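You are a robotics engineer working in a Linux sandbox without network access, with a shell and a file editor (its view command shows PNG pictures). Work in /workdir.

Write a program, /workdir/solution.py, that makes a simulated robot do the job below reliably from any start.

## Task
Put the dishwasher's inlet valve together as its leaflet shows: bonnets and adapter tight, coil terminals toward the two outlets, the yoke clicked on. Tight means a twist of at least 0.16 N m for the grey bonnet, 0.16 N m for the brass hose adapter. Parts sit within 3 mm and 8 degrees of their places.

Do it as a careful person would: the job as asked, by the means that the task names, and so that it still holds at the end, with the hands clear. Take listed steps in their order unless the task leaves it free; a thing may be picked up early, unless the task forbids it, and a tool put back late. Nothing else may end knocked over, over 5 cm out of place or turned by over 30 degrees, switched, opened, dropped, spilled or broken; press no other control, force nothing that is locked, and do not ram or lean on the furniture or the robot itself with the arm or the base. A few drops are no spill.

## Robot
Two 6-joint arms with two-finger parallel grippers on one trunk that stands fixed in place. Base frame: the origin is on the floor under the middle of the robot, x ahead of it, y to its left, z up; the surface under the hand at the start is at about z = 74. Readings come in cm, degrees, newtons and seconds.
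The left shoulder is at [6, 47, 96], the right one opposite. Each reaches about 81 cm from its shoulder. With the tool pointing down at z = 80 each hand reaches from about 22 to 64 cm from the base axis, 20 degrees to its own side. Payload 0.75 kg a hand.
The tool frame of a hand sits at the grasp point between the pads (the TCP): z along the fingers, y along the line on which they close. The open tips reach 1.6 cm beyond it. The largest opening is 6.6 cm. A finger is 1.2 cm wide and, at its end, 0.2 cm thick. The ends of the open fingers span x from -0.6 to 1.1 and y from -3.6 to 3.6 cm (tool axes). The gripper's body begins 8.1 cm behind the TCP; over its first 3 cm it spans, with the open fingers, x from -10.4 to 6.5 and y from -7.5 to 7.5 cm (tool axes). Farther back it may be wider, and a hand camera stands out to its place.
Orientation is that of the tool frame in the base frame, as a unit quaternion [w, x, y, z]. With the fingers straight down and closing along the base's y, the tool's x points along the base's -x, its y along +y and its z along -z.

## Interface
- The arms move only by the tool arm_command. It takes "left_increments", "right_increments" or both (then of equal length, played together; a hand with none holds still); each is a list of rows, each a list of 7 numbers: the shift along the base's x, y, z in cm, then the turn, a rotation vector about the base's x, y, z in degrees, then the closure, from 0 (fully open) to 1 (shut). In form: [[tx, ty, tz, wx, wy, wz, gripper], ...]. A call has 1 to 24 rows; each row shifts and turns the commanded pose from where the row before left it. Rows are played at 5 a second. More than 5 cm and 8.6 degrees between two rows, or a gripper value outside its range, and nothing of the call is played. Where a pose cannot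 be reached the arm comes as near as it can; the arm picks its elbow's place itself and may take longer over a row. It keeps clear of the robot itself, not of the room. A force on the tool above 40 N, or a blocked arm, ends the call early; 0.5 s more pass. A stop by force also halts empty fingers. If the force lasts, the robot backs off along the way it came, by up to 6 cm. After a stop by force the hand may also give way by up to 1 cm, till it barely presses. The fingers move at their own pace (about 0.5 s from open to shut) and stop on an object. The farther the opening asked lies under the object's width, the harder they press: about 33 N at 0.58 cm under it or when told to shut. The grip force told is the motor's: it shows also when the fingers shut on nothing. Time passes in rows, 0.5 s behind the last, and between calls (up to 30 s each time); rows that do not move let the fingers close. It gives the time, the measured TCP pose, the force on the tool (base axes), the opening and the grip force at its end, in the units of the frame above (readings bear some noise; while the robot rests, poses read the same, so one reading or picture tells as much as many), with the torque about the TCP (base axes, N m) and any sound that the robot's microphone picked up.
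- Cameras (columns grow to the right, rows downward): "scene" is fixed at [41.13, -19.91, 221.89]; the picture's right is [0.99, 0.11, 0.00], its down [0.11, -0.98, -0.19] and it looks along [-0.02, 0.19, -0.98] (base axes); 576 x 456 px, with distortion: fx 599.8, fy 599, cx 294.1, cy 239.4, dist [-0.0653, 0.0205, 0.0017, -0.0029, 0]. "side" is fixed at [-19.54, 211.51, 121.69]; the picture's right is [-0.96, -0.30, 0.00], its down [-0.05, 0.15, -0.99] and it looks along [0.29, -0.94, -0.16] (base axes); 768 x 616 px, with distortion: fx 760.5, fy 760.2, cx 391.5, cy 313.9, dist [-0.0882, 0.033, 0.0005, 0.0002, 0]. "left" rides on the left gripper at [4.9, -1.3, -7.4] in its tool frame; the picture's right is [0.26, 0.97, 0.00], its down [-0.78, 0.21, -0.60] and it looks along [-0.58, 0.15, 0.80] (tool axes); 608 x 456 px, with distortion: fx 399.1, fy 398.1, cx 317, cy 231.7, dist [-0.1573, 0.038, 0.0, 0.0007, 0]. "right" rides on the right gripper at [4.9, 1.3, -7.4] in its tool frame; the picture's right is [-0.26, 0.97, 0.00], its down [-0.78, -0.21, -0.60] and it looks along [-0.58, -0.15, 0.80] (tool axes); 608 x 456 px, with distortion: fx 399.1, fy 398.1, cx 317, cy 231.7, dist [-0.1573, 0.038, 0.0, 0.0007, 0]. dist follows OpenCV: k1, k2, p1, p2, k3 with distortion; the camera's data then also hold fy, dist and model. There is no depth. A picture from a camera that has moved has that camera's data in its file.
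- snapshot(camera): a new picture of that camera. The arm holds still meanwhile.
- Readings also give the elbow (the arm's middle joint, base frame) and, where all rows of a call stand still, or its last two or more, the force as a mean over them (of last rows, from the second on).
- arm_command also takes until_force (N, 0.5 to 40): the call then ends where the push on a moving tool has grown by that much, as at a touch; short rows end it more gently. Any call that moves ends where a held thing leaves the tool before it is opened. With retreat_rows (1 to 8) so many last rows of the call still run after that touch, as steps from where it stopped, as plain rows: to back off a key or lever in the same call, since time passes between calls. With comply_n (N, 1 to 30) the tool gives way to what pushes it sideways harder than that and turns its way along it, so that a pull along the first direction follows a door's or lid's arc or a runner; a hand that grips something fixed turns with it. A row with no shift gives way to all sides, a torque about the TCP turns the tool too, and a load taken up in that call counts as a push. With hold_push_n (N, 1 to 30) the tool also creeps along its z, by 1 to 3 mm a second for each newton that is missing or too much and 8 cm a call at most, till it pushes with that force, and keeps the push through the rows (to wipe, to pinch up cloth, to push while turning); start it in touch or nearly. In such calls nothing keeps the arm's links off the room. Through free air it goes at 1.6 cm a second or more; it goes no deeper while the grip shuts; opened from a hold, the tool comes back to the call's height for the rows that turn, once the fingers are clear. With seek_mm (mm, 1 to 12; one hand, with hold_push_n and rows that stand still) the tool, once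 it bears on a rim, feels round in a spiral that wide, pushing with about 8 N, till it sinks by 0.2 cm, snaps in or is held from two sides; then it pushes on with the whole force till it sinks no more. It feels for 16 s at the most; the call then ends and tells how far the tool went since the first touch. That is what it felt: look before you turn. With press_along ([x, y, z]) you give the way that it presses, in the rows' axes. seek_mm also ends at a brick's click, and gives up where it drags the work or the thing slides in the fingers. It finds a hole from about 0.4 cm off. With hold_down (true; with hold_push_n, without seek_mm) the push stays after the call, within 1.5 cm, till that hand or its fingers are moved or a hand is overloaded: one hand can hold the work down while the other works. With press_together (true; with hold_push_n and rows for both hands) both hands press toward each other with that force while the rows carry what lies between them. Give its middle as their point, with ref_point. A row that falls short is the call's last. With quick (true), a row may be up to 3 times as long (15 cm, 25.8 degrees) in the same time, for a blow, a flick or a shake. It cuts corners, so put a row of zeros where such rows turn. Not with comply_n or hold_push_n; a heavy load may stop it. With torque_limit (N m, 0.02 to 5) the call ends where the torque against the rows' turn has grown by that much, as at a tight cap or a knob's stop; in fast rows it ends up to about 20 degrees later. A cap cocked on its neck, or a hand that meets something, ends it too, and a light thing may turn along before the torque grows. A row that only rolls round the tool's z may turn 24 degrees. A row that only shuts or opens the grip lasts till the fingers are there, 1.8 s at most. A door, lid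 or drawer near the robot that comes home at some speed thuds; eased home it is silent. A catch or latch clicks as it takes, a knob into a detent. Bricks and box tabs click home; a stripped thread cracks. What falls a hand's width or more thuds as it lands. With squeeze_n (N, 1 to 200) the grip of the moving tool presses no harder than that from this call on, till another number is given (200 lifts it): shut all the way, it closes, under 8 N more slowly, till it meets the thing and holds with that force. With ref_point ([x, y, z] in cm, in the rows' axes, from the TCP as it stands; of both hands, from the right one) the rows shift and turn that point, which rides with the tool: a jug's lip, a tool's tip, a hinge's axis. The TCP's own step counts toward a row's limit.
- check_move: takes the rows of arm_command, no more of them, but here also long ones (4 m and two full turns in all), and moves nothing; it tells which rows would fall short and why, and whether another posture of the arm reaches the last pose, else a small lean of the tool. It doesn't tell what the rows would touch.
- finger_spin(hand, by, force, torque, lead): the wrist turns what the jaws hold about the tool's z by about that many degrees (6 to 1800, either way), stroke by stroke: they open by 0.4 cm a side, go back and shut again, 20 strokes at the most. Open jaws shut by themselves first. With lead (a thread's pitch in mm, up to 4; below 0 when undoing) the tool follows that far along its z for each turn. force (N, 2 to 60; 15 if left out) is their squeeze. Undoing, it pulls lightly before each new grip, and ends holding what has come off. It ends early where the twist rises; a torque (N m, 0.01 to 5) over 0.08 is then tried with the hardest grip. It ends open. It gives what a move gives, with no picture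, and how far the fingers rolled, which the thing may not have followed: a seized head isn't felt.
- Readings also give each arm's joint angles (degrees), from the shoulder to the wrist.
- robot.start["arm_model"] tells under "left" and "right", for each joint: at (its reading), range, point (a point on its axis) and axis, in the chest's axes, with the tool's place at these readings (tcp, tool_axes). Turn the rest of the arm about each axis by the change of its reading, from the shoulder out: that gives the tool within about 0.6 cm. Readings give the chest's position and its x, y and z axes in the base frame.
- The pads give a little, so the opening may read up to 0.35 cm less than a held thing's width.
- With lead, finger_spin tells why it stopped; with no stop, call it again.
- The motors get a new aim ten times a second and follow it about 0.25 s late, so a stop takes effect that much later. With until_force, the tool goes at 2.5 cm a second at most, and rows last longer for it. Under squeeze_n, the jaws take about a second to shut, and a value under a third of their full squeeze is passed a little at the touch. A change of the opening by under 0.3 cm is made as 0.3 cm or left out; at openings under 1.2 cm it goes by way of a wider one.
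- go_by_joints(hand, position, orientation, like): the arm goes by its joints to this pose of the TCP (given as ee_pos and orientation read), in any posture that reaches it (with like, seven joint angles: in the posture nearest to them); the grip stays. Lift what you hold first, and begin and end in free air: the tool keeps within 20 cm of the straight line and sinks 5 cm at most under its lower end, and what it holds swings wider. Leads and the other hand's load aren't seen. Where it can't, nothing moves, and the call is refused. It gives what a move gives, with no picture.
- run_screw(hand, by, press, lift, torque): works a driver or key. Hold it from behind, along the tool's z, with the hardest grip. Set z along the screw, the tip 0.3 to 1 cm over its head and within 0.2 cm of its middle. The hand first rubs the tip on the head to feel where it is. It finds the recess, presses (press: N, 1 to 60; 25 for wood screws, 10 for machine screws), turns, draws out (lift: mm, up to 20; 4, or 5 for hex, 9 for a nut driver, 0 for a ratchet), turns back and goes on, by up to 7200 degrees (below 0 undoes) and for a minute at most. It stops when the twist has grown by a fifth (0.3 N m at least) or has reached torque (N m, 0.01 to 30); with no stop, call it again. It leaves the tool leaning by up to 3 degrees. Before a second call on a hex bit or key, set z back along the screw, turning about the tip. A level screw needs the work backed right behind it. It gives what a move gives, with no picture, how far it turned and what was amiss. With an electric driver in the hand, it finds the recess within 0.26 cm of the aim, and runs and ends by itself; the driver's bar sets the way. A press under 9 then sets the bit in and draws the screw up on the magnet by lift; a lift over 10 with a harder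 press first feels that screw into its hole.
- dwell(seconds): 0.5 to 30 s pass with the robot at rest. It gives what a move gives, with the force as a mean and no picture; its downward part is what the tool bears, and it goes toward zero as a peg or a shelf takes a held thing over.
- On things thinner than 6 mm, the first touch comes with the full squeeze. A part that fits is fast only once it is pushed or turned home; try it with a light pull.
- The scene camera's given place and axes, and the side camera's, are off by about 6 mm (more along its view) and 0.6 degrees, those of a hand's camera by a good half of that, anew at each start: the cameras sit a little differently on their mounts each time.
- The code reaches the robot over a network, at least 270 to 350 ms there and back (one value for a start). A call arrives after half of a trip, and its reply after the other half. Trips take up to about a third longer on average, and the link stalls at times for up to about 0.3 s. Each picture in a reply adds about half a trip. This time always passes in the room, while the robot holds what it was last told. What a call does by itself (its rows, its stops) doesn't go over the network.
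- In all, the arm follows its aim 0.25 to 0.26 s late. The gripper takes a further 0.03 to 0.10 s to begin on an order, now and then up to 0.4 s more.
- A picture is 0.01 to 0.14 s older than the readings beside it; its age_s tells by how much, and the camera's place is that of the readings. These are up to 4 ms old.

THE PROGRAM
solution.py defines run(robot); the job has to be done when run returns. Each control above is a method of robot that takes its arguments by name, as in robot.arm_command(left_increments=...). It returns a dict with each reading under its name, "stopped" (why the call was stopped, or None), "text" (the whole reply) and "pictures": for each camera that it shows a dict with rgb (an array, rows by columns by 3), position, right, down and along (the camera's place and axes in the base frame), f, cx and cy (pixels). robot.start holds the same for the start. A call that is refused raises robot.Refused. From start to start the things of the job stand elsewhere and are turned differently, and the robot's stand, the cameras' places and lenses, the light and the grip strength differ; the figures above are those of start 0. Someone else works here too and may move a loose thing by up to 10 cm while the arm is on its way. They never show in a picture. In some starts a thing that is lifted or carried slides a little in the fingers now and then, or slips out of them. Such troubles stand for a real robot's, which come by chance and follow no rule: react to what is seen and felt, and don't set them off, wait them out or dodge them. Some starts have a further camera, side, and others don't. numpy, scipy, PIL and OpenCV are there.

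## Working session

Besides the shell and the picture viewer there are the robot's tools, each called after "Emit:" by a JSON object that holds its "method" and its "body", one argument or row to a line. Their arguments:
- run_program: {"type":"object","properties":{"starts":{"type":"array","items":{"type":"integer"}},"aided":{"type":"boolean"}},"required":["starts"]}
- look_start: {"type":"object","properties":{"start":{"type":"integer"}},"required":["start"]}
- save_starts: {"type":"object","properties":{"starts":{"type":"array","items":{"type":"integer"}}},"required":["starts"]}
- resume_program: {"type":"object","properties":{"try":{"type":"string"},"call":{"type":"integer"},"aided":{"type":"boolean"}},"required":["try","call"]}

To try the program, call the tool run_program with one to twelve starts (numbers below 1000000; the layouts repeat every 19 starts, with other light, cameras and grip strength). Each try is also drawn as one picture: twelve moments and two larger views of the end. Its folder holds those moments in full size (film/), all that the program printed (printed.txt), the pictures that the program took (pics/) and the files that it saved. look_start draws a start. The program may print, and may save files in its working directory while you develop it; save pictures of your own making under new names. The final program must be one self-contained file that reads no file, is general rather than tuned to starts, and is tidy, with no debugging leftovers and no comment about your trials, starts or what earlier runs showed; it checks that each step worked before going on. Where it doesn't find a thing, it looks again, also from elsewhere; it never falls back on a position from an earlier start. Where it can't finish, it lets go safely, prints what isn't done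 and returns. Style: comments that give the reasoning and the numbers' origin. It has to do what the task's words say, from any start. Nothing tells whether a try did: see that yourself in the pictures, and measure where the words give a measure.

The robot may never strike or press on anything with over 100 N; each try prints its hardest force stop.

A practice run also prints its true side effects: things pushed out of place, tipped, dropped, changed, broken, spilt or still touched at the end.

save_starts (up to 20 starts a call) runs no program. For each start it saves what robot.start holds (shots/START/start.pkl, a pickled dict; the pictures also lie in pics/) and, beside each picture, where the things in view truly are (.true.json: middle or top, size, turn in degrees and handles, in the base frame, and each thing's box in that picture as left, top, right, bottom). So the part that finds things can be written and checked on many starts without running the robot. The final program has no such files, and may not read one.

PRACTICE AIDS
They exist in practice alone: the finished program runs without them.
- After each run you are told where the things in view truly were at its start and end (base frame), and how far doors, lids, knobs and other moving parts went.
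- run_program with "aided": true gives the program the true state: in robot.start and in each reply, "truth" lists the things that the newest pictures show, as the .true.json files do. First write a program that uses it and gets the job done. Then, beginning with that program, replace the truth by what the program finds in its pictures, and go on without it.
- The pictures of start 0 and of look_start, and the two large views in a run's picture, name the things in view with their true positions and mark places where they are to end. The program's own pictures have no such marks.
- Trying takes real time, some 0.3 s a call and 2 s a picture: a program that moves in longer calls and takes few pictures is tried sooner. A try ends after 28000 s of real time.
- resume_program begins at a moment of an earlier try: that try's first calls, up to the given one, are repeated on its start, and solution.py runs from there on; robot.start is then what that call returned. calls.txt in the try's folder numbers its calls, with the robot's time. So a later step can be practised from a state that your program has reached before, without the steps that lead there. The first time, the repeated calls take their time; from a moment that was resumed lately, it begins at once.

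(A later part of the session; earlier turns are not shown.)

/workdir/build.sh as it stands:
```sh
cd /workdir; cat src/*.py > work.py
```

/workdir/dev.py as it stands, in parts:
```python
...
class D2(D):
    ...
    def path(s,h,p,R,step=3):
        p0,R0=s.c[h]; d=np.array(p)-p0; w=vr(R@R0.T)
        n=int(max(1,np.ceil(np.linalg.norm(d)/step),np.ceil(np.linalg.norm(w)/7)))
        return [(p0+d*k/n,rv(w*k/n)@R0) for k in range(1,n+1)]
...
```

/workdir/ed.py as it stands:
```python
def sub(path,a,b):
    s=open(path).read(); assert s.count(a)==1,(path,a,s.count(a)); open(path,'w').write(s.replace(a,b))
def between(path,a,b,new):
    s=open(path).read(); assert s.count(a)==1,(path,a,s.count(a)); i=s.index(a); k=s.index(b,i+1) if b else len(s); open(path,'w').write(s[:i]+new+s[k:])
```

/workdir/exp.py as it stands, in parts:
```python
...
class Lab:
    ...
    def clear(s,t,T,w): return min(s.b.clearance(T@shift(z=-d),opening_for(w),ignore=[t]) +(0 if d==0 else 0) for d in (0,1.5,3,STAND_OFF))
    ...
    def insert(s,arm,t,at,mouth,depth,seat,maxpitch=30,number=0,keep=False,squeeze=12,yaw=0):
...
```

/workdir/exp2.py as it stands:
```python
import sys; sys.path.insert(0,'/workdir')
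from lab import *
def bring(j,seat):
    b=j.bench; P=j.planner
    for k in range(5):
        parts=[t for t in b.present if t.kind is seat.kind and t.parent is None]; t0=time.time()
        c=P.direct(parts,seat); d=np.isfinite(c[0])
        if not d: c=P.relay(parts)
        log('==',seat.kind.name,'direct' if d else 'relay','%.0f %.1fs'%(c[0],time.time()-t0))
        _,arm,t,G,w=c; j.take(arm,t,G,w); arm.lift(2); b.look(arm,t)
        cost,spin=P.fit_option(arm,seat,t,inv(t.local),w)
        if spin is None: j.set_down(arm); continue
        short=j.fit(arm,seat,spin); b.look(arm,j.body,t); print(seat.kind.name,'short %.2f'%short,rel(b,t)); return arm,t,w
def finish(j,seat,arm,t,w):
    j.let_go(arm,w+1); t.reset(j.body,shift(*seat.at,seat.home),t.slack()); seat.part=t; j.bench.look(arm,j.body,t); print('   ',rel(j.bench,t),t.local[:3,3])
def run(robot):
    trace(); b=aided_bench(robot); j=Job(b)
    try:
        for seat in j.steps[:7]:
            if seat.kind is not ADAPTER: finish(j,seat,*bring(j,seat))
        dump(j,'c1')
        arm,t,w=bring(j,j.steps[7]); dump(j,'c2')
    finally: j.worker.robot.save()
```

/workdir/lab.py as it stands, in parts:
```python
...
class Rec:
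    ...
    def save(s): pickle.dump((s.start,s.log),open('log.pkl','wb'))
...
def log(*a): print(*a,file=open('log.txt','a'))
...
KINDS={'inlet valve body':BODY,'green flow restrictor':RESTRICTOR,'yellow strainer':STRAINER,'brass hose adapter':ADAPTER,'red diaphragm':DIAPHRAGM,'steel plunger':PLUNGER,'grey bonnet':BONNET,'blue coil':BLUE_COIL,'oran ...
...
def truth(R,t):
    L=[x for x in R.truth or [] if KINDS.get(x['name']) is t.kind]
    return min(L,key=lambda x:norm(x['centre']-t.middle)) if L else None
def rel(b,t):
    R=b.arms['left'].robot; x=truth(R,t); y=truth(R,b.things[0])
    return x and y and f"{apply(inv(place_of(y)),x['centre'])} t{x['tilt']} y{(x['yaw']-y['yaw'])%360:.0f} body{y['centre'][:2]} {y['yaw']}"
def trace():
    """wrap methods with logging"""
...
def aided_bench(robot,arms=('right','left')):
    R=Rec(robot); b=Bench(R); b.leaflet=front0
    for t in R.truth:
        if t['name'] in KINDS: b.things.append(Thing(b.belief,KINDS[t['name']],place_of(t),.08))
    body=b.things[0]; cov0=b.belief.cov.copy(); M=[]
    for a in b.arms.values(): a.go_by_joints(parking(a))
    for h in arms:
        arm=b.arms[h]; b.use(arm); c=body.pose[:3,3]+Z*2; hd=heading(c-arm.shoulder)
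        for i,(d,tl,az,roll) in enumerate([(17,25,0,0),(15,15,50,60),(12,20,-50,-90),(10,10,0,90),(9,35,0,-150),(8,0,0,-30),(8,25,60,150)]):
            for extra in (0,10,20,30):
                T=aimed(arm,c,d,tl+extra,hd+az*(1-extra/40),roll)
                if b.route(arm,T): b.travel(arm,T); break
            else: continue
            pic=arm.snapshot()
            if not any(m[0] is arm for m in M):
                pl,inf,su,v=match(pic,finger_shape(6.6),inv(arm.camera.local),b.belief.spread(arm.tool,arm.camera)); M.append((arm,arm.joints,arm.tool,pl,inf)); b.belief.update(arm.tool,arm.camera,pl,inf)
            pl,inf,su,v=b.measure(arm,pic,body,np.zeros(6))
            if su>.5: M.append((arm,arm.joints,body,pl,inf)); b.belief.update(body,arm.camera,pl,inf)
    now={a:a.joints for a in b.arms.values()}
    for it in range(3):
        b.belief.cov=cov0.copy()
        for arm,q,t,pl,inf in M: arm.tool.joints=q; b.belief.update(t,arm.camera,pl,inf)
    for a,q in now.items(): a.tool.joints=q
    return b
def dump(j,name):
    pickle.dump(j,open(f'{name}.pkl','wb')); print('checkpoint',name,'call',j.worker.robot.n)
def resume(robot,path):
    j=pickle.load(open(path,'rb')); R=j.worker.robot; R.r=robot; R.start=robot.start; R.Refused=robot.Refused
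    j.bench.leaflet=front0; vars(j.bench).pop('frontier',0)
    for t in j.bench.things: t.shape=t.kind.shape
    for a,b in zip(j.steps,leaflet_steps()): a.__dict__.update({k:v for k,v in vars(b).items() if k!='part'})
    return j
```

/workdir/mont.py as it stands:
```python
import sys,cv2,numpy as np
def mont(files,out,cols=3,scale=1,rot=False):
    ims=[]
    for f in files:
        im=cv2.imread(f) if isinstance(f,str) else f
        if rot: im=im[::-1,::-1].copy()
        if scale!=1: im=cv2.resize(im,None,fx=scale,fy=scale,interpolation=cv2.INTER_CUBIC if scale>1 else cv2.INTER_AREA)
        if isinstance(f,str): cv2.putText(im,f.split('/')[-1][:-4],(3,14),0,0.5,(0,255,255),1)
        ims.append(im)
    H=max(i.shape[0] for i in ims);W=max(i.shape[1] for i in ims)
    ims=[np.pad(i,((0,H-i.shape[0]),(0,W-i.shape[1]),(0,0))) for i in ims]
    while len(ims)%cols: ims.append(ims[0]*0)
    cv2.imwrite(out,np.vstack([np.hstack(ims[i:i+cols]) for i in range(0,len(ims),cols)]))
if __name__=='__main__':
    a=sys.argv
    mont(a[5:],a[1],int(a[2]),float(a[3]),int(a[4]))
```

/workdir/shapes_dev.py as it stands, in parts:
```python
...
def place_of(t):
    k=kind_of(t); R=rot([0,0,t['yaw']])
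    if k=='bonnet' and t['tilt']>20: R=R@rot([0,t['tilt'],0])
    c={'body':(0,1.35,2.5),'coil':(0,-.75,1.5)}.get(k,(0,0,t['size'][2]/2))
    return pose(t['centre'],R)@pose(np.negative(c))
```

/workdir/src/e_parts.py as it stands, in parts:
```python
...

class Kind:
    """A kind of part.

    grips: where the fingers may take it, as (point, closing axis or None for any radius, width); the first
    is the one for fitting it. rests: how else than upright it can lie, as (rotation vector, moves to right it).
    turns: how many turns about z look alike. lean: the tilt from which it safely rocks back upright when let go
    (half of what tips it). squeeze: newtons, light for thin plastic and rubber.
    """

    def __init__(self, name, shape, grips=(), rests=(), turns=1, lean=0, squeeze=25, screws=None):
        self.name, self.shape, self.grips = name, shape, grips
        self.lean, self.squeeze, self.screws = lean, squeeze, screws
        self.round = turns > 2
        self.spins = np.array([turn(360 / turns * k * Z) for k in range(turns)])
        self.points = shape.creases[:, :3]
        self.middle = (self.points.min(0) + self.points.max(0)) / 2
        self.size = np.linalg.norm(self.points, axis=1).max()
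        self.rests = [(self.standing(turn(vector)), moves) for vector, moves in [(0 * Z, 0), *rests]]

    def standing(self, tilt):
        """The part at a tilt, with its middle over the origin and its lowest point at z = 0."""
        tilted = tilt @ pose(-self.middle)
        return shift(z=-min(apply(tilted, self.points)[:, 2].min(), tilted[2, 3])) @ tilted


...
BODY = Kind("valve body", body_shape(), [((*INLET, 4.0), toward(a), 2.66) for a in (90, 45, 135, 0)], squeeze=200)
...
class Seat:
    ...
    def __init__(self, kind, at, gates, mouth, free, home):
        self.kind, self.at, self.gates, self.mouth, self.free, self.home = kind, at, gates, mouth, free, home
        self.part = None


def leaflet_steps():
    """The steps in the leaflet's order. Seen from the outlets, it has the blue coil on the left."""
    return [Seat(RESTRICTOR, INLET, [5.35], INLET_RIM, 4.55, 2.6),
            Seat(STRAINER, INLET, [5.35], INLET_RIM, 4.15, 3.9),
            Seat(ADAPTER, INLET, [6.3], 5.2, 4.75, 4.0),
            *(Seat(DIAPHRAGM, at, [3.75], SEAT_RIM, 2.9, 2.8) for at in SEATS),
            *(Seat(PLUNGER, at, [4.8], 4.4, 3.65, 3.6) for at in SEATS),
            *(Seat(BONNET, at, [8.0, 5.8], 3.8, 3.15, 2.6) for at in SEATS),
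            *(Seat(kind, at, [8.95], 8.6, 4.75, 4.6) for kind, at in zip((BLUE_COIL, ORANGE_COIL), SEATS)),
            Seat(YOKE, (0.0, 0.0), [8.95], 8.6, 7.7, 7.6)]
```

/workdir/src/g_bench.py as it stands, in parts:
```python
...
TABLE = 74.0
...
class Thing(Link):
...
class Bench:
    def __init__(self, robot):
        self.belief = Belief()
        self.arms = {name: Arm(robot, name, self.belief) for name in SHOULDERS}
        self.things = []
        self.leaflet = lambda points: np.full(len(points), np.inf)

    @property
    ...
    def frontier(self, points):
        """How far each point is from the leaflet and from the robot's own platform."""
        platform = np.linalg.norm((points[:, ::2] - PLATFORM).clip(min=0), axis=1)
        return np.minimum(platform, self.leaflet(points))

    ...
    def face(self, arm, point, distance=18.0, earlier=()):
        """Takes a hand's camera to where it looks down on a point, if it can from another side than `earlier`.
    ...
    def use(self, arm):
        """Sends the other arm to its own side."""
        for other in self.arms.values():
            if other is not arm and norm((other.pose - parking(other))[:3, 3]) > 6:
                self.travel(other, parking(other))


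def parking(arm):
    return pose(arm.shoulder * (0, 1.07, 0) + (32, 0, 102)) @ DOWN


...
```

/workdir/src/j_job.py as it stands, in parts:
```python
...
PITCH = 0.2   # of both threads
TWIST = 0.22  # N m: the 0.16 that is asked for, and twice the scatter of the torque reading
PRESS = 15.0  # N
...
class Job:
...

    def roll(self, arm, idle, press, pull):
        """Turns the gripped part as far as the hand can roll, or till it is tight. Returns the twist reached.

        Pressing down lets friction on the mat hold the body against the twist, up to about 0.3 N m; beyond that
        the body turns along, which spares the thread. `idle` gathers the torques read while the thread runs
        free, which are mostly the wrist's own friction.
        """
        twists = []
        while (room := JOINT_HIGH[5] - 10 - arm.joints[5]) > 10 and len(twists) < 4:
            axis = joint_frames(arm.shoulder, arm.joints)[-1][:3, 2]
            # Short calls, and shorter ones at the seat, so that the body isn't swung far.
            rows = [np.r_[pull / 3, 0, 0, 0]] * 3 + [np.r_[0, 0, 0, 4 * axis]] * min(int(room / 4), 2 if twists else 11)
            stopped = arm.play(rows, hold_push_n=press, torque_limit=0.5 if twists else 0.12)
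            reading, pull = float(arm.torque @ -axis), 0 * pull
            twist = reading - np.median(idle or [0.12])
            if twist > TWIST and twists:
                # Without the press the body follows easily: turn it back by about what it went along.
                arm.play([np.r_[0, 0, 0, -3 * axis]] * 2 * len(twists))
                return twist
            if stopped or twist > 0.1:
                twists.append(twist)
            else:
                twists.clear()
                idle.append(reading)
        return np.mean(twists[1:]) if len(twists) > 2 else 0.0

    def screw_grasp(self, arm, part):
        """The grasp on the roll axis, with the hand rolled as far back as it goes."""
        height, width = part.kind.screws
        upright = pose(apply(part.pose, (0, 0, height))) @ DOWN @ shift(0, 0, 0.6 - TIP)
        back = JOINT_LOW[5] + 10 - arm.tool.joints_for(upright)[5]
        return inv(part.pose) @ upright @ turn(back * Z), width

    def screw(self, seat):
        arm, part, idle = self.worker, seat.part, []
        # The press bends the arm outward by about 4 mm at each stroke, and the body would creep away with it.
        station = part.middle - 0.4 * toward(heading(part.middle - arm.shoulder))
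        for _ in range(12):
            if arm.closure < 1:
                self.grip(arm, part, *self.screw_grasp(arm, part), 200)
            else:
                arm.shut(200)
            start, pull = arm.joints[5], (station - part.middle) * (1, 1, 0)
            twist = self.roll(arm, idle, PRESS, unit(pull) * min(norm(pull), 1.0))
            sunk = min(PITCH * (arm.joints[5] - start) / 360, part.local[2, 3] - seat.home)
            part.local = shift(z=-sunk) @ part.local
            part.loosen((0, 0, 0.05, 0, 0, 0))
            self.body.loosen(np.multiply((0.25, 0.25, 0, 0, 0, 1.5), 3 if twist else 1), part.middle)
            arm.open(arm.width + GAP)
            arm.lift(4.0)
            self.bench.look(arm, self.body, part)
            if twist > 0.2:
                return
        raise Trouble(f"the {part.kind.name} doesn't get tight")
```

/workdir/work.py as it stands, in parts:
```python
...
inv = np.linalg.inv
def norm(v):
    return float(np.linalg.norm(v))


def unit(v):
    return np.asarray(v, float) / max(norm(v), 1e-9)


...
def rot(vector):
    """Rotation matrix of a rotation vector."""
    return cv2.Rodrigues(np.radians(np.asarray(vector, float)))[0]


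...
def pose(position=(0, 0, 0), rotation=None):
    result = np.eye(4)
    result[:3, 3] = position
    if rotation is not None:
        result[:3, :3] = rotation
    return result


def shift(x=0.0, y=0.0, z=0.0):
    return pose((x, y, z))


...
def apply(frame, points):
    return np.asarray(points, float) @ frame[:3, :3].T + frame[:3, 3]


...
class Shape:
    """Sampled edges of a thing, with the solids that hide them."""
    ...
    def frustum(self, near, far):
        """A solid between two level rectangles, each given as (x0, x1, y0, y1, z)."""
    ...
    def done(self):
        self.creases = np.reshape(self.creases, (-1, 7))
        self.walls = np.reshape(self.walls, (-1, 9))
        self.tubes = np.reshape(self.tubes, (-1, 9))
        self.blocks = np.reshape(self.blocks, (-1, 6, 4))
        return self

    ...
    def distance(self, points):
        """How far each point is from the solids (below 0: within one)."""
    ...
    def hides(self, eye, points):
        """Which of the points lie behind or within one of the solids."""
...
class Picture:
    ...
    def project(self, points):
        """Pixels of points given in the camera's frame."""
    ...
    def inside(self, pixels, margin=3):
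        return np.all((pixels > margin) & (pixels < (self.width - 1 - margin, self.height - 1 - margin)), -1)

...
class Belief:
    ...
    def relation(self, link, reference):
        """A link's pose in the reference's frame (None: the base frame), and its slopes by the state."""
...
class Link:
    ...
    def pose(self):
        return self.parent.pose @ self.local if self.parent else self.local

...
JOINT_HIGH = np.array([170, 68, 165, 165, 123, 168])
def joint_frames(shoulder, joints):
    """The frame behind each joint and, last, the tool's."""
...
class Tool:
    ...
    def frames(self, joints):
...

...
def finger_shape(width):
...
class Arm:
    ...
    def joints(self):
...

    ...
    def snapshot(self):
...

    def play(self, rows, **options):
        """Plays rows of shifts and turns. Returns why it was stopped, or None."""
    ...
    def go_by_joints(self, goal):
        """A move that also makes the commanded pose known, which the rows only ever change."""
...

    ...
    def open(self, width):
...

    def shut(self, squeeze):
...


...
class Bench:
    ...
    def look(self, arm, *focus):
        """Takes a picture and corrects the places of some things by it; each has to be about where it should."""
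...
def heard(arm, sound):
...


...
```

```bash
cd /workdir; grep -v -e 'body True' -e 'bonnet True' -e 'roll 4.  z.*T 0.[01]' -e aimed runs/029_start0/log.txt | cut -c1-200
```

```text
== bonnet relay 233 1.5s
  [413] down 3.6 [-0.6  0.4 -0.1] F [-1.2 -0.1  2.6]
 [414] took bonnet left tilt 36 pitch 75 w 4.1 q [-39.  66.  44.  34.  86.  37.]
  [423] down 0.8 [-0.7  2.  -0.1] F [-6.2 -0.3  2.5]
 [427] set down [52.77 31.76 86.42]
== bonnet direct 20 0.0s
  [436] down 3.2 [0.3 0.2 0. ] F [0.4 0.7 3.6]
 [437] took bonnet left tilt 0 pitch 0 w 1.77 q [-19.  38.  87.   1.  56.  -2.]
  [446] down 2.2 [-0.5  0.3 -0.8] F [-0.1  0.6  2.1]
  [455] down 2.6 [ 1.4 -1.4  2.8] F [ 1.7 -2.1  6. ]
  [478] down 4.8 [-0.2 -0.6 -0. ] F [ 0.6 -0.5  5. ]
  [487] roll 8  z 80.56 F [-0.3  0.4 17. ] T 0.18 w 1.72 [([39.8, 10.7, 76.5], -108.0), ([37.6, 8.2, 79.9], -26.0)]
  [502] down 4.8 [-0.1  0.4 -0.1] F [ 0.4 -1.5  4.5]
  [511] roll 8  z 80.37 F [-2.3  0.3 14.8] T 0.11 w 1.72 [([39.7, 10.5, 76.5], -110.0), ([37.4, 8.2, 79.7], 10.0)]
  [525] down 4.8 [-0.1  0.4  0. ] F [ 0.4 -1.3  2.8]
  [529] roll 43  z 80.37 F [ 0.8 -3.2 17.7] T 0.23 w 1.76 [([39.7, 10.5, 76.5], -110.0), ([37.5, 8.2, 79.6], -124.0)]
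  [530] roll 43  z 80.36 F [ 2.2 -4.7 16.7] T 0.41 w 1.78 [([40.7, 9.2, 76.5], -133.0), ([37.7, 7.9, 79.6], -166.0)]
  [531] roll 7  z 80.40 F [ 3.5 -7.5 14.9] T 0.38 w 1.79 [([40.8, 8.7, 76.5], -141.0), ([37.6, 7.8, 79.6], -174.0)]
  [535] valve body False s0.20v1.02 s0.21v1.05 d [0. 0. 0.] err [-7.3 12.4  0. ]
```

```bash
cd /workdir; python3 - <<'E'
from ed import *
between('src/j_job.py','    def roll(','    def screw_grasp','''    def roll(self, arm, seat, idle, pull):
        """Turns the gripped part as far as the hand can roll, or till it is tight. Returns the twist reached.

        Pressing down lets friction on the mat hold the body against the twist, up to about 0.3 N m; beyond that
        the body turns along, which spares the thread. `idle` gathers the torques read while the thread runs
        free, which are mostly the wrist's own friction.
        """
        twists = []
        while (room := JOINT_HIGH[5] - 10 - arm.joints[5]) > 8 and len(twists) < 5:
            axis, start = joint_frames(arm.shoulder, arm.joints)[-1][:3, 2], arm.joints[5]
            # The last turn before the seat goes in short calls, so that the body isn't swung far.
            free_run = 0 if twists else (seat.free - seat.home) / PITCH * 360 - 70 - seat.turned
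            count = int(np.clip(min(room, free_run) / 4, 2, 21))
            rows = [np.r_[pull / 3, 0, 0, 0]] * 3 + [np.r_[0, 0, 0, 4 * axis]] * count
            stopped = arm.play(rows, hold_push_n=PRESS, torque_limit=0.12 if count > 2 else 0.5)
            reading, pull = float(arm.torque @ -axis), 0 * pull
            twist = reading - np.median(idle or [0.12])
            seat.turned += arm.joints[5] - start
            if twist > TWIST and twists:
                return twist
            if stopped or twist > 0.08:
                twists.append(twist)
            else:
                twists.clear()
                idle.append(reading)
        return np.mean(twists[-3:]) if len(twists) > 3 else 0.0

''')
sub('src/j_job.py','''            start, pull = arm.joints[5], (station - part.middle) * (1, 1, 0)
            twist = self.roll(arm, idle, PRESS, unit(pull) * min(norm(pull), 1.0))
            sunk = min(PITCH * (arm.joints[5] - start) / 360, part.local[2, 3] - seat.home)
''','''            turned, pull = seat.turned, (station - part.middle) * (1, 1, 0)
            twist = self.roll(arm, seat, idle, unit(pull) * min(norm(pull), 1.0))
            sunk = min(PITCH * (seat.turned - turned) / 360, part.local[2, 3] - seat.home)
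''')
sub('src/e_parts.py','''        self.part = None
''','''        self.part, self.turned, self.done = None, 0.0, False
''')
sub('src/e_parts.py','[8.0, 5.8], 3.8, 3.15, 2.6','[8.0, 5.8], 3.8, 3.2, 2.6')
sub('src/e_parts.py','[6.3], 5.2, 4.75, 4.0','[6.3], 5.2, 4.8, 4.0')
E
sh build.sh
```

```text
(no output)
```

Emit:
{"method": "resume_program", "body": {
  "try": "028_start0",
  "call": 402,
  "aided": true
}}

```text
start 0: the program ran to its end; ended at 1691 s after 200 calls; force stops 0; side effects: coil yoke is still touched; picture: runs/030_start0/film.png
truly, at the start (base frame, cm): inlet valve body middle [40.6, 12.3, 76.5], turned -89.0 degrees; red diaphragm middle [31.3, 17.3, 74.8], turned 175.0 degrees; steel plunger middle [28.5, 31.7, 76.0], turned 86.0 degrees; blue coil middle [35.7, -5.3, 75.5], turned -98.0 degrees; red diaphragm middle [24.3, 15.8, 74.8], turned 96.0 degrees; steel plunger middle [29.3, -5.3, 76.0], turned 122.0 degrees; orange coil middle [44.0, 23.2, 75.5], turned -178.0 degrees; green flow restrictor middle [50.4, 14.1, 74.6], turned -44.0 degrees; yellow strainer middle [53.4, 3.7, 75.0], turned 19.0 degrees; grey bonnet middle [55.0, 20.3, 75.7], turned -84.0 degrees; grey bonnet middle [50.5, 29.5, 75.7], turned 150.0 degrees; black yoke middle [44.6, -14.8, 75.0], turned -29.0 degrees; brass hose adapter middle [28.1, 4.6, 75.9], turned 35.0 degrees; plunger block middle [37.5, 28.8, 74.8], turned -95.0 degrees; brown starter box inner wall middle [36.1, -26.8, 74.1], turned to 0.0 degrees (shut 90.0, open 0.0); brown starter box wall top middle [36.1, -29.3, 74.1], turned to -0.0 degrees (shut 90.0, open 0.0)
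truly, at the end (base frame, cm): inlet valve body middle [40.0, 11.3, 76.5], turned -112.0 degrees; blue coil middle [39.3, 14.9, 80.1], turned -112.0 degrees; red diaphragm middle [37.7, 9.0, 77.6], turned 84.0 degrees; steel plunger middle [37.6, 9.1, 79.6], turned 115.0 degrees; orange coil middle [37.0, 9.2, 80.1], turned -112.0 degrees; yellow strainer middle [43.8, 9.8, 78.9], turned -79.0 degrees; grey bonnet middle [37.6, 9.0, 79.6], turned 173.0 degrees; grey bonnet middle [39.9, 14.6, 79.6], turned -166.0 degrees; black yoke middle [38.7, 11.8, 82.8], turned 68.0 degrees; brass hose adapter middle [28.1, 4.6, 75.9], turned 35.0 degrees; plunger block middle [37.5, 28.8, 74.8], turned -95.0 degrees; valve leaflet middle [71.5, 10.8, 87.3], turned -98.0 degrees; brown starter box inner wall middle [36.1, -26.8, 74.1], turned to 0.0 degrees (shut 90.0, open 0.0); brown starter box wall top middle [36.1, -29.3, 74.1], turned to -0.0 degrees (shut 90.0, open 0.0); tablet sample middle [55.8, -27.0, 74.9], turned -94.0 degrees; brown starter box front wall middle [36.1, -31.9, 74.1], turned to -0.0 degrees (shut 90.0, open 0.0)
truly, parts that move: brown starter box inner wall turns from 90 (shut) to 0 (open) degrees: 0 at the start, 0 to 0 on the way, 0 at the end; brown starter box wall top turns from 90 (shut) to 0 (open) degrees: -0 at the start, -0 to -0 on the way, -0 at the end; brown starter box back wall turns from 90 (shut) to 0 (open) degrees: -0 at the start, -0 to -0 on the way, -0 at the end; brown starter box right back ear turns from 90 (shut) to 0 (open) degrees: 0 at the start, 0 to 0 on the way, 0 at the end; brown starter box lid turns from 90 (shut) to 0 (open) degrees: -0 at the start, -0 to -0 on the way, -0 at the end; brown starter box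 right lid wing turns from 90 (shut) to 0 (open) degrees: 0 at the start, 0 to 0 on the way, 0 at the end; brown starter box front wall turns from 90 (shut) to 0 (open) degrees: -0 at the start, -0 to -0 on the way, -0 at the end; brown starter box right front ear turns from 90 (shut) to 0 (open) degrees: -0 at the start, -0 to -0 on the way, -0 at the end
bonnet short 0.23 [3.06 0.03 6.5 ] t0 y286 body[39.6, 11.0] -108.0
checkpoint c4 call 518
blue coil short -0.11 [-3.04 -0.74  6.1 ] t1 y0 body[40.0, 11.3] -112.0
    [-3.08 -0.65  6.1 ] t0 y0 body[40.0, 11.3] -112.0 [-3.01 -0.02  4.62]
orange coil short -0.05 [ 3.07 -0.64  6.1 ] t1 y0 body[40.0, 11.3] -112.0
    [ 3.07 -0.64  6.1 ] t0 y0 body[40.0, 11.3] -112.0 [3.02 0.05 4.66]
checkpoint c5 call 573
yoke short 0.14 [ 0.02 -0.04  8.8 ] t1 y180 body[40.0, 11.3] -112.0
checkpoint c6 call 602
```

```bash
cd /workdir; grep -v -e 'body True' -e 'bonnet True' -e 'roll [^8] *z.*T 0.[01]' -e 'roll .. *z.*T 0.[01]' -e aimed runs/030_start0/log.txt | cut -c1-200
```

```text
== bonnet relay 233 1.5s
  [409] down 3.6 [-2.9  1.3 -2.8] F [-8.2  5.6  3.5]
 [410] took bonnet left tilt 36 pitch 75 w 4.13 q [-40.  66.  44.  33.  86.  37.]
  [419] down 0.8 [-0.4  0.8  0.5] F [-7.6 -0.6  5.1]
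 [423] set down [52.82 31.7  86.36]
== bonnet direct 20 0.0s
  [432] down 3.2 [0.3 0.7 0.3] F [ 1.  -1.5  3. ]
 [433] took bonnet left tilt 0 pitch 0 w 1.76 q [-20.  37.  87.   1.  56.  -3.]
  [442] down 2.2 [-0.   0.9 -0.9] F [-1.3 -0.6  2.8]
  [449] down 2.6 [ 0.4 -0.4  2.3] F [ 0.1 -0.3  6.5]
  [469] down 4.8 [-0.2  0.9 -0.3] F [ 0.8 -0.3  3.5]
  [488] down 4.8 [ 0.4 -0.3  0.1] F [0.2 0.  5.1]
  [507] down 4.8 [-0.4  0.6 -0.3] F [ 0.  -0.1  5.1]
  [512] roll 8  z 80.34 F [-3.   3.3 16.9] T 0.20 w 1.76 [([39.9, 11.0, 76.5], -109.0), ([37.6, 8.6, 79.6], -162.0)]
  [513] roll 7  z 80.34 F [-0.1 -0.6 16.6] T 0.27 w 1.76 [([39.9, 11.0, 76.5], -109.0), ([37.6, 8.6, 79.6], -170.0)]
  [514] roll 8  z 80.34 F [-1.9  2.5 14.4] T 0.32 w 1.76 [([39.9, 11.0, 76.5], -110.0), ([37.6, 8.6, 79.6], -178.0)]
  [515] roll 7  z 80.35 F [ 0.3 -1.6 15.4] T 0.40 w 1.76 [([40.0, 10.9, 76.5], -111.0), ([37.7, 8.6, 79.6], 174.0)]
== blue coil direct 59 0.1s
  [521] blue coil True s0.82v0.97 d [-0.7 -0.6  0. ] err [-0.7 -0.6  0. ]
  [524] blue coil True s0.76v0.99 d [ 0. -0.  0.] err [-0.6 -0.6  0. ]
  [525] down 2.4 [-0.6  0.9 -1.8] F [-0.9  2.4  1.5]
 [526] took blue coil left tilt 15 pitch 15 w 3.52 q [-64.  61.  47.  15.  64. -59.]
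  [528] blue coil True s0.71v1.00 d [-0.  -0.1  0. ] err [-1.2 -0.9 -0.6]
  [530] blue coil True s0.66v1.00 d [-0.  -0.  -0.1] err [-0.6  0.1  0.5]
  [533] blue coil True s0.64v1.00 d [-0. -0. -0.] err [-0.3 -0.7  0.6]
  [536] blue coil True s0.65v1.00 d [-0. -0. -0.] err [-1.  -0.   0.4]
  [538] down 4.2 [ 0.3  0.1 -1.1] F [ 0.5 -0.8  2.3]
  [539] blue coil True s0.60v0.80 s0.66v0.79 d [-0. -0.  0.] err [-0.3 -0.9  0.8]
  [542] blue coil True s0.78v0.74 d [-0.8  0.6  0.1] err [-1.  -1.2  0.3]
== orange coil direct 14 0.1s
  [545] orange coil True s0.81v0.98 d [-0.4 -0.1  0. ] err [-0.4 -0.1  0. ]
  [548] orange coil True s0.78v0.99 d [-0.1 -0.   0. ] err [-0.5 -0.1  0. ]
  [549] down 2.4 [-0.6 -0.1  0.1] F [ 1.5 -0.9  2.8]
 [550] took orange coil left tilt 0 pitch 0 w 3.52 q [-33.  37.  94.   1.  50.  56.]
  [552] orange coil True s0.69v1.00 d [-0.  -0.4  0.1] err [0.1 0.3 0.4]
  [555] orange coil True s0.71v1.00 d [-0.   0.  -1.6] err [-0.5 -0.5  0.3]
  [561] orange coil True s0.75v1.00 d [ 0.1 -0.  -2.5] err [-0.4 -0.3  0.4]
  [567] orange coil True s0.75v1.00 d [ 0.  -0.  -0.1] err [-0.1  0.2  0.3]
  [569] down 4.2 [ 0.2 -0.2 -0.5] F [ 0.3 -0.2  2.2]
  [570] orange coil True s0.74v0.89 d [ 0. -0. -0.] err [-1.1  0.   0.7]
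  [573] orange coil True s0.79v0.90 d [ 0.2 -0.4  0.5] err [-1.1 -0.3  0.2]
== yoke direct 93 0.0s
  [577] yoke True s0.74v0.74 d [-0.3 -0.1  0. ] err [-0.3 -0.1  0. ]
  [585] yoke True s0.77v0.92 d [-0.1  0.1 -0. ] err [-0.5  0.1  0. ]
  [586] down 2.0 [-0.8 -0.4  0.4] F [-0.5 -0.7  2.5]
 [587] took yoke right tilt 30 pitch 30 w 1.7 q [ 52.  42.  90. -39.  48. 108.]
  [589] yoke True s0.76v0.72 d [ 0.3 -0.2 -0.1] err [0.1 0.2 0.2]
  [592] yoke True s0.64v0.83 d [-0.1 -0.2  0.2] err [-0.2 -0.7  0.4]
  [598] yoke True s0.63v0.83 d [-0.1 -0.1  0.2] err [-0.4 -0.2  0.5]
  [600] yoke True s0.64v0.83 d [-0.  -0.1  0.1] err [-0.1 -1.   0.7]
  [601] down 1.2 [0.  0.1 1.4] F [0.1 1.4 3.2]
  [602] yoke True s0.61v0.83 s0.61v0.83 d [-0.  -0.   0.1] err [-0.2 -0.9  0.4]
```

```bash
cd /workdir; cat > solution.py <<'E'
import sys; sys.path.insert(0,'/workdir')
from exp2 import *
def run(robot):
    trace(); j=resume(robot,'/workdir/runs/030_start0/c6.pkl'); b=j.bench; arm=b.arms['right']; t=arm.held
    try:
        arm.shut(200)
        for f in (5,10,15,20,25,30):
            arm.play([np.zeros(6)]*6,hold_push_n=f,press_along=[0,0,-1]); print(f,arm.pose[:3,3],arm.force,rel(b,t),heard(arm,'click'))
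            if heard(arm,'click'): break
        b.look(arm,j.body,t); print(j.bench.belief.relation(t,j.body)[0][:3,3])
        dump(j,'c7')
        for k in range(4):
            arm.play([np.r_[0,0,.5,0,0,0]]*2); print(arm.pose[:3,3],arm.force,rel(b,t),truth(arm.robot,j.body)['centre'])
    except Trouble as e: print(e)
    finally: j.worker.robot.save()
E
```

```text
(no output)
```

Emit:
{"method": "resume_program", "body": {
  "try": "030_start0",
  "call": 602,
  "aided": true
}}

```text
start 0: the program ran to its end; ended at 1695 s after 1 calls; force stops 2, the hardest at 40 N; side effects: none; picture: runs/031_start0/film.png
truly, at the start (base frame, cm): inlet valve body middle [40.6, 12.3, 76.5], turned -89.0 degrees; red diaphragm middle [31.3, 17.3, 74.8], turned 175.0 degrees; steel plunger middle [28.5, 31.7, 76.0], turned 86.0 degrees; blue coil middle [35.7, -5.3, 75.5], turned -98.0 degrees; red diaphragm middle [24.3, 15.8, 74.8], turned 96.0 degrees; steel plunger middle [29.3, -5.3, 76.0], turned 122.0 degrees; orange coil middle [44.0, 23.2, 75.5], turned -178.0 degrees; green flow restrictor middle [50.4, 14.1, 74.6], turned -44.0 degrees; yellow strainer middle [53.4, 3.7, 75.0], turned 19.0 degrees; grey bonnet middle [55.0, 20.3, 75.7], turned -84.0 degrees; grey bonnet middle [50.5, 29.5, 75.7], turned 150.0 degrees; black yoke middle [44.6, -14.8, 75.0], turned -29.0 degrees; brass hose adapter middle [28.1, 4.6, 75.9], turned 35.0 degrees; plunger block middle [37.5, 28.8, 74.8], turned -95.0 degrees; brown starter box inner wall middle [36.1, -26.8, 74.1], turned to 0.0 degrees (shut 90.0, open 0.0); brown starter box wall top middle [36.1, -29.3, 74.1], turned to -0.0 degrees (shut 90.0, open 0.0)
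truly, at the end (base frame, cm): inlet valve body middle [35.9, -15.0, 76.5], turned 179.0 degrees; blue coil middle [26.6, -10.0, 75.5], turned 177.0 degrees; red diaphragm middle [33.0, -13.6, 77.6], turned 5.0 degrees; steel plunger middle [33.0, -13.7, 79.6], turned 35.0 degrees; orange coil middle [44.0, 23.2, 75.5], turned -178.0 degrees; yellow strainer middle [35.8, -19.1, 78.9], turned -122.0 degrees; grey bonnet middle [32.9, -13.6, 80.2], turned 78.0 degrees; grey bonnet middle [38.9, -13.7, 79.6], turned 125.0 degrees; black yoke middle [46.9, -17.9, 75.0], turned 32.0 degrees; brass hose adapter middle [28.1, 4.6, 75.9], turned 35.0 degrees; plunger block middle [37.5, 28.8, 74.8], turned -95.0 degrees; valve leaflet middle [71.5, 10.8, 87.3], turned -98.0 degrees; brown starter box inner wall middle [36.1, -26.8, 74.1], turned to 0.0 degrees (shut 90.0, open 0.0); brown starter box wall top middle [36.1, -29.3, 74.1], turned to -0.0 degrees (shut 90.0, open 0.0); tablet sample middle [55.8, -27.0, 74.9], turned -94.0 degrees
truly, parts that move: brown starter box inner wall turns from 90 (shut) to 0 (open) degrees: 0 at the start, 0 to 0 on the way, 0 at the end; brown starter box wall top turns from 90 (shut) to 0 (open) degrees: -0 at the start, -0 to -0 on the way, -0 at the end; brown starter box back wall turns from 90 (shut) to 0 (open) degrees: -0 at the start, -0 to -0 on the way, -0 at the end; brown starter box right back ear turns from 90 (shut) to 0 (open) degrees: 0 at the start, 0 to 0 on the way, 0 at the end; brown starter box lid turns from 90 (shut) to 0 (open) degrees: -0 at the start, -0 to -0 on the way, -0 at the end; brown starter box right lid wing turns from 90 (shut) to 0 (open) degrees: 0 at the start, 0 to 0 on the way, 0 at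 the end; brown starter box front wall turns from 90 (shut) to 0 (open) degrees: -0 at the start, -0 to -0 on the way, -0 at the end; brown starter box left front ear turns from 90 (shut) to 0 (open) degrees: -0 at the start, -0 to -0 on the way, -0 at the end
a part slipped out of the fingers
```

```bash
cd /workdir; cat runs/031_start0/log.txt | cut -c1-260
```

```text
   <603>  stops so far: 2, the hardest at 40 N
```

```bash
cd /workdir; df -h . | tail -1; du -sh runs
python3 - <<'E'
from ed import *
sub('src/g_bench.py','''        self.leaflet = lambda points: np.full(len(points), np.inf)
''','''        self.leaflet = (leaflet_shape(200), shift(54, 0, TABLE))  # till it is found: wherever it might stand
''')
sub('src/g_bench.py','''        return np.minimum(platform, self.leaflet(points))''','''        shape, place = self.leaflet
        return np.minimum(platform, shape.distance(apply(inv(place), points)))''')
sub('src/e_parts.py','''class Kind:''','''def leaflet_shape(width):
    """The leaflet on its stand, from the middle of its foot line; it leans back along x."""
    s = Shape()
    s.frustum((-0.5, 20, -width / 2, width / 2, 0), (13, 15, -width / 2, width / 2, 27))
    return s.done()


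class Kind:''')
sub('lab.py','b.leaflet=front0','b.leaflet=(leaflet_shape(44),pose((61.9,12.1,74),rot(-8*Z)))')
sub('lab.py',"    j.bench.leaflet=front0; vars(j.bench).pop('frontier',0)\n","")
E
cat > src/h_find.py <<'E'


# ----------------------------------------------------------------------------
# Finding things
# ----------------------------------------------------------------------------
class Shot:
    """A picture with the readings that go with it, so that it can be used again once the arm is known better."""

    def __init__(self, arm):
        self.arm, self.picture = arm, arm.snapshot()
        self.joints, self.width = arm.joints, arm.width

    @property
    def camera(self):
        return self.arm.tool.frames(self.joints)[-1] @ self.arm.camera.local

    def sees(self, points, others=(), margin=3):
        """Which points are in the picture and hidden neither by the fingers nor by `others` (shape, place)."""
        camera = self.camera
        local = apply(inv(camera), points)
        seen = (local[:, 2] > 1) & self.picture.inside(self.picture.project(local), margin)
        for shape, place in [(finger_shape(self.width), camera @ inv(self.arm.camera.local)), *others]:
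            seen[seen] = ~shape.hides(apply(inv(place), camera[:3, 3]), apply(inv(place), points[seen]))
        return seen


class Finder:
    def __init__(self, bench):
        self.bench = bench
        self.sides = []  # (point, direction) of the views so far

    def shoot(self, arm, point, distance):
        self.bench.use(arm)
        earlier = [side for other, side in self.sides if norm(other - point) < 6]
        self.sides.append((point, self.bench.face(arm, point, distance, earlier)))
        return Shot(arm)

    def sweep(self, start, distance):
        """Yields pictures till all that the arms can work on has been in view, beginning near a point."""
        cells = np.mgrid[22:73:3.0, -30:43:3.0, TABLE + 1:TABLE + 2].reshape(3, -1).T
        while len(cells):
            first = np.linalg.norm(cells - start, axis=1).argmin()
            start = cells[np.linalg.norm(cells - cells[first], axis=1) < 0.4 * distance].mean(0)
            arm = min(self.bench.arms.values(), key=lambda arm: norm(arm.shoulder - start))
            cells = np.delete(cells, first, 0)
            try:
                shot = self.shoot(arm, start, distance)
            except Trouble:
                continue
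            near = np.linalg.norm(cells - shot.camera[:3, 3], axis=1) < 1.35 * distance
            cells = cells[~(near & shot.sees(cells, margin=25) & shot.sees(cells + 2 * Z) & shot.sees(cells - Z))]
            yield shot
E
sh build.sh; cat > collect.py <<'E'
import sys; sys.path.insert(0,'/workdir')
from lab import *
def run(robot):
    R=Rec(robot); b=Bench(R); F=Finder(b); out=[]; seen={}
    def keep(tag,shot):
        d=dict(R.log[-1][2]['pictures'][shot.arm.name]); d['rgb']=cv2.imencode('.png',d['rgb'])[1]; out.append((tag,shot.arm.name,shot.joints,shot.width,d)); R.log.clear()
        for t in R.truth: seen[(t['name'],tuple(t['centre']))]=t
    for a in b.arms.values(): a.go_by_joints(parking(a))
    for a in b.arms.values(): a.shut(200); print(a.reply[a.name+'_grip_force']); a.open(6.6)
    for shot in F.sweep(np.array([30,40,75.]),30): keep('sweep',shot)
    for t in seen.values():
        if t['name'] in KINDS: b.things.append(Thing(b.belief,KINDS[t['name']],place_of(t),.08))
    body=next(t for t in b.things if t.kind is BODY)
    for a in b.arms.values():
        for d in (27,25,23,21,20,20):
            try: keep('cal',F.shoot(a,body.middle,d))
            except Trouble as e: print(e)
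    pickle.dump((out,list(seen.values()),{k:v for k,v in robot.start.items() if k!='pictures'}),open('survey.pkl','wb'))
    print(len(out),len(b.things),[(t['centre'],t['yaw'],t['size']) for t in seen.values() if t['name']=='valve leaflet'])
E
cp collect.py solution.py
```

```text
/dev/vda        252G  2.6G   79G   4% /
1.1G	runs
```

Emit:
{"method": "run_program", "body": {
  "starts": [0],
  "aided": true
}}

```text
start 0: the program ran to its end; ended at 174 s after 66 calls; force stops 0; side effects: none; picture: runs/032_start0/film.png
truly, at the start (base frame, cm): inlet valve body middle [40.6, 12.3, 76.5], turned -89.0 degrees; red diaphragm middle [31.3, 17.3, 74.8], turned 175.0 degrees; steel plunger middle [28.5, 31.7, 76.0], turned 86.0 degrees; blue coil middle [35.7, -5.3, 75.5], turned -98.0 degrees; red diaphragm middle [24.3, 15.8, 74.8], turned 96.0 degrees; steel plunger middle [29.3, -5.3, 76.0], turned 122.0 degrees; orange coil middle [44.0, 23.2, 75.5], turned -178.0 degrees; green flow restrictor middle [50.4, 14.1, 74.6], turned -44.0 degrees; yellow strainer middle [53.4, 3.7, 75.0], turned 19.0 degrees; grey bonnet middle [55.0, 20.3, 75.7], turned -84.0 degrees; grey bonnet middle [50.5, 29.5, 75.7], turned 150.0 degrees; black yoke middle [44.6, -14.8, 75.0], turned -29.0 degrees; brass hose adapter middle [28.1, 4.6, 75.9], turned 35.0 degrees; plunger block middle [37.5, 28.8, 74.8], turned -95.0 degrees; brown starter box inner wall middle [36.1, -26.8, 74.1], turned to 0.0 degrees (shut 90.0, open 0.0); brown starter box wall top middle [36.1, -29.3, 74.1], turned to -0.0 degrees (shut 90.0, open 0.0)
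truly, at the end (base frame, cm): inlet valve body middle [40.6, 12.3, 76.5], turned -89.0 degrees; red diaphragm middle [31.3, 17.3, 74.8], turned 175.0 degrees; steel plunger middle [28.5, 31.7, 76.0], turned 86.0 degrees; blue coil middle [35.7, -5.3, 75.5], turned -98.0 degrees; red diaphragm middle [24.3, 15.8, 74.8], turned 96.0 degrees; steel plunger middle [29.3, -5.3, 76.0], turned 122.0 degrees; orange coil middle [44.0, 23.2, 75.5], turned -178.0 degrees; green flow restrictor middle [50.4, 14.1, 74.6], turned -44.0 degrees; yellow strainer middle [53.4, 3.7, 75.0], turned 19.0 degrees; grey bonnet middle [55.0, 20.3, 75.7], turned -84.0 degrees; grey bonnet middle [50.5, 29.5, 75.7], turned 150.0 degrees; black yoke middle [44.6, -14.8, 75.0], turned -29.0 degrees; brass hose adapter middle [28.1, 4.6, 75.9], turned 35.0 degrees; plunger block middle [37.5, 28.8, 74.8], turned -95.0 degrees; valve leaflet middle [71.5, 10.8, 87.3], turned -98.0 degrees; brown starter box inner wall middle [36.1, -26.8, 74.1], turned to 0.0 degrees (shut 90.0, open 0.0)
truly, parts that move: brown starter box inner wall turns from 90 (shut) to 0 (open) degrees: 0 at the start, 0 to 0 on the way, 0 at the end; brown starter box wall top turns from 90 (shut) to 0 (open) degrees: -0 at the start, -0 to -0 on the way, -0 at the end; brown starter box front wall turns from 90 (shut) to 0 (open) degrees: -0 at the start, -0 to -0 on the way, -0 at the end; brown starter box back wall turns from 90 (shut) to 0 (open) degrees: -0 at the start, -0 to -0 on the way, -0 at the end; brown starter box right back ear turns from 90 (shut) to 0 (open) degrees: 0 at the start, 0 to 0 on the way, 0 at the end; brown starter box right front ear turns from 90 (shut) to 0 (open) degrees: -0 at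 the start, -0 to -0 on the way, -0 at the end; brown starter box left front ear turns from 90 (shut) to 0 (open) degrees: -0 at the start, -0 to -0 on the way, -0 at the end; brown starter box right side turns from 90 (shut) to 0 (open) degrees: 0 at the start, 0 to 0 on the way, 0 at the end
25.9
25.7
25 14 [([71.5, 10.8, 87.3], -98.0, [42.0, 19.3, 26.5])]
```

```bash
cd /workdir; python3 mont.py v/a.png 6 0.5 0 runs/032_start0/pics/*_{left,right}.png
```

```text
(no output)
```

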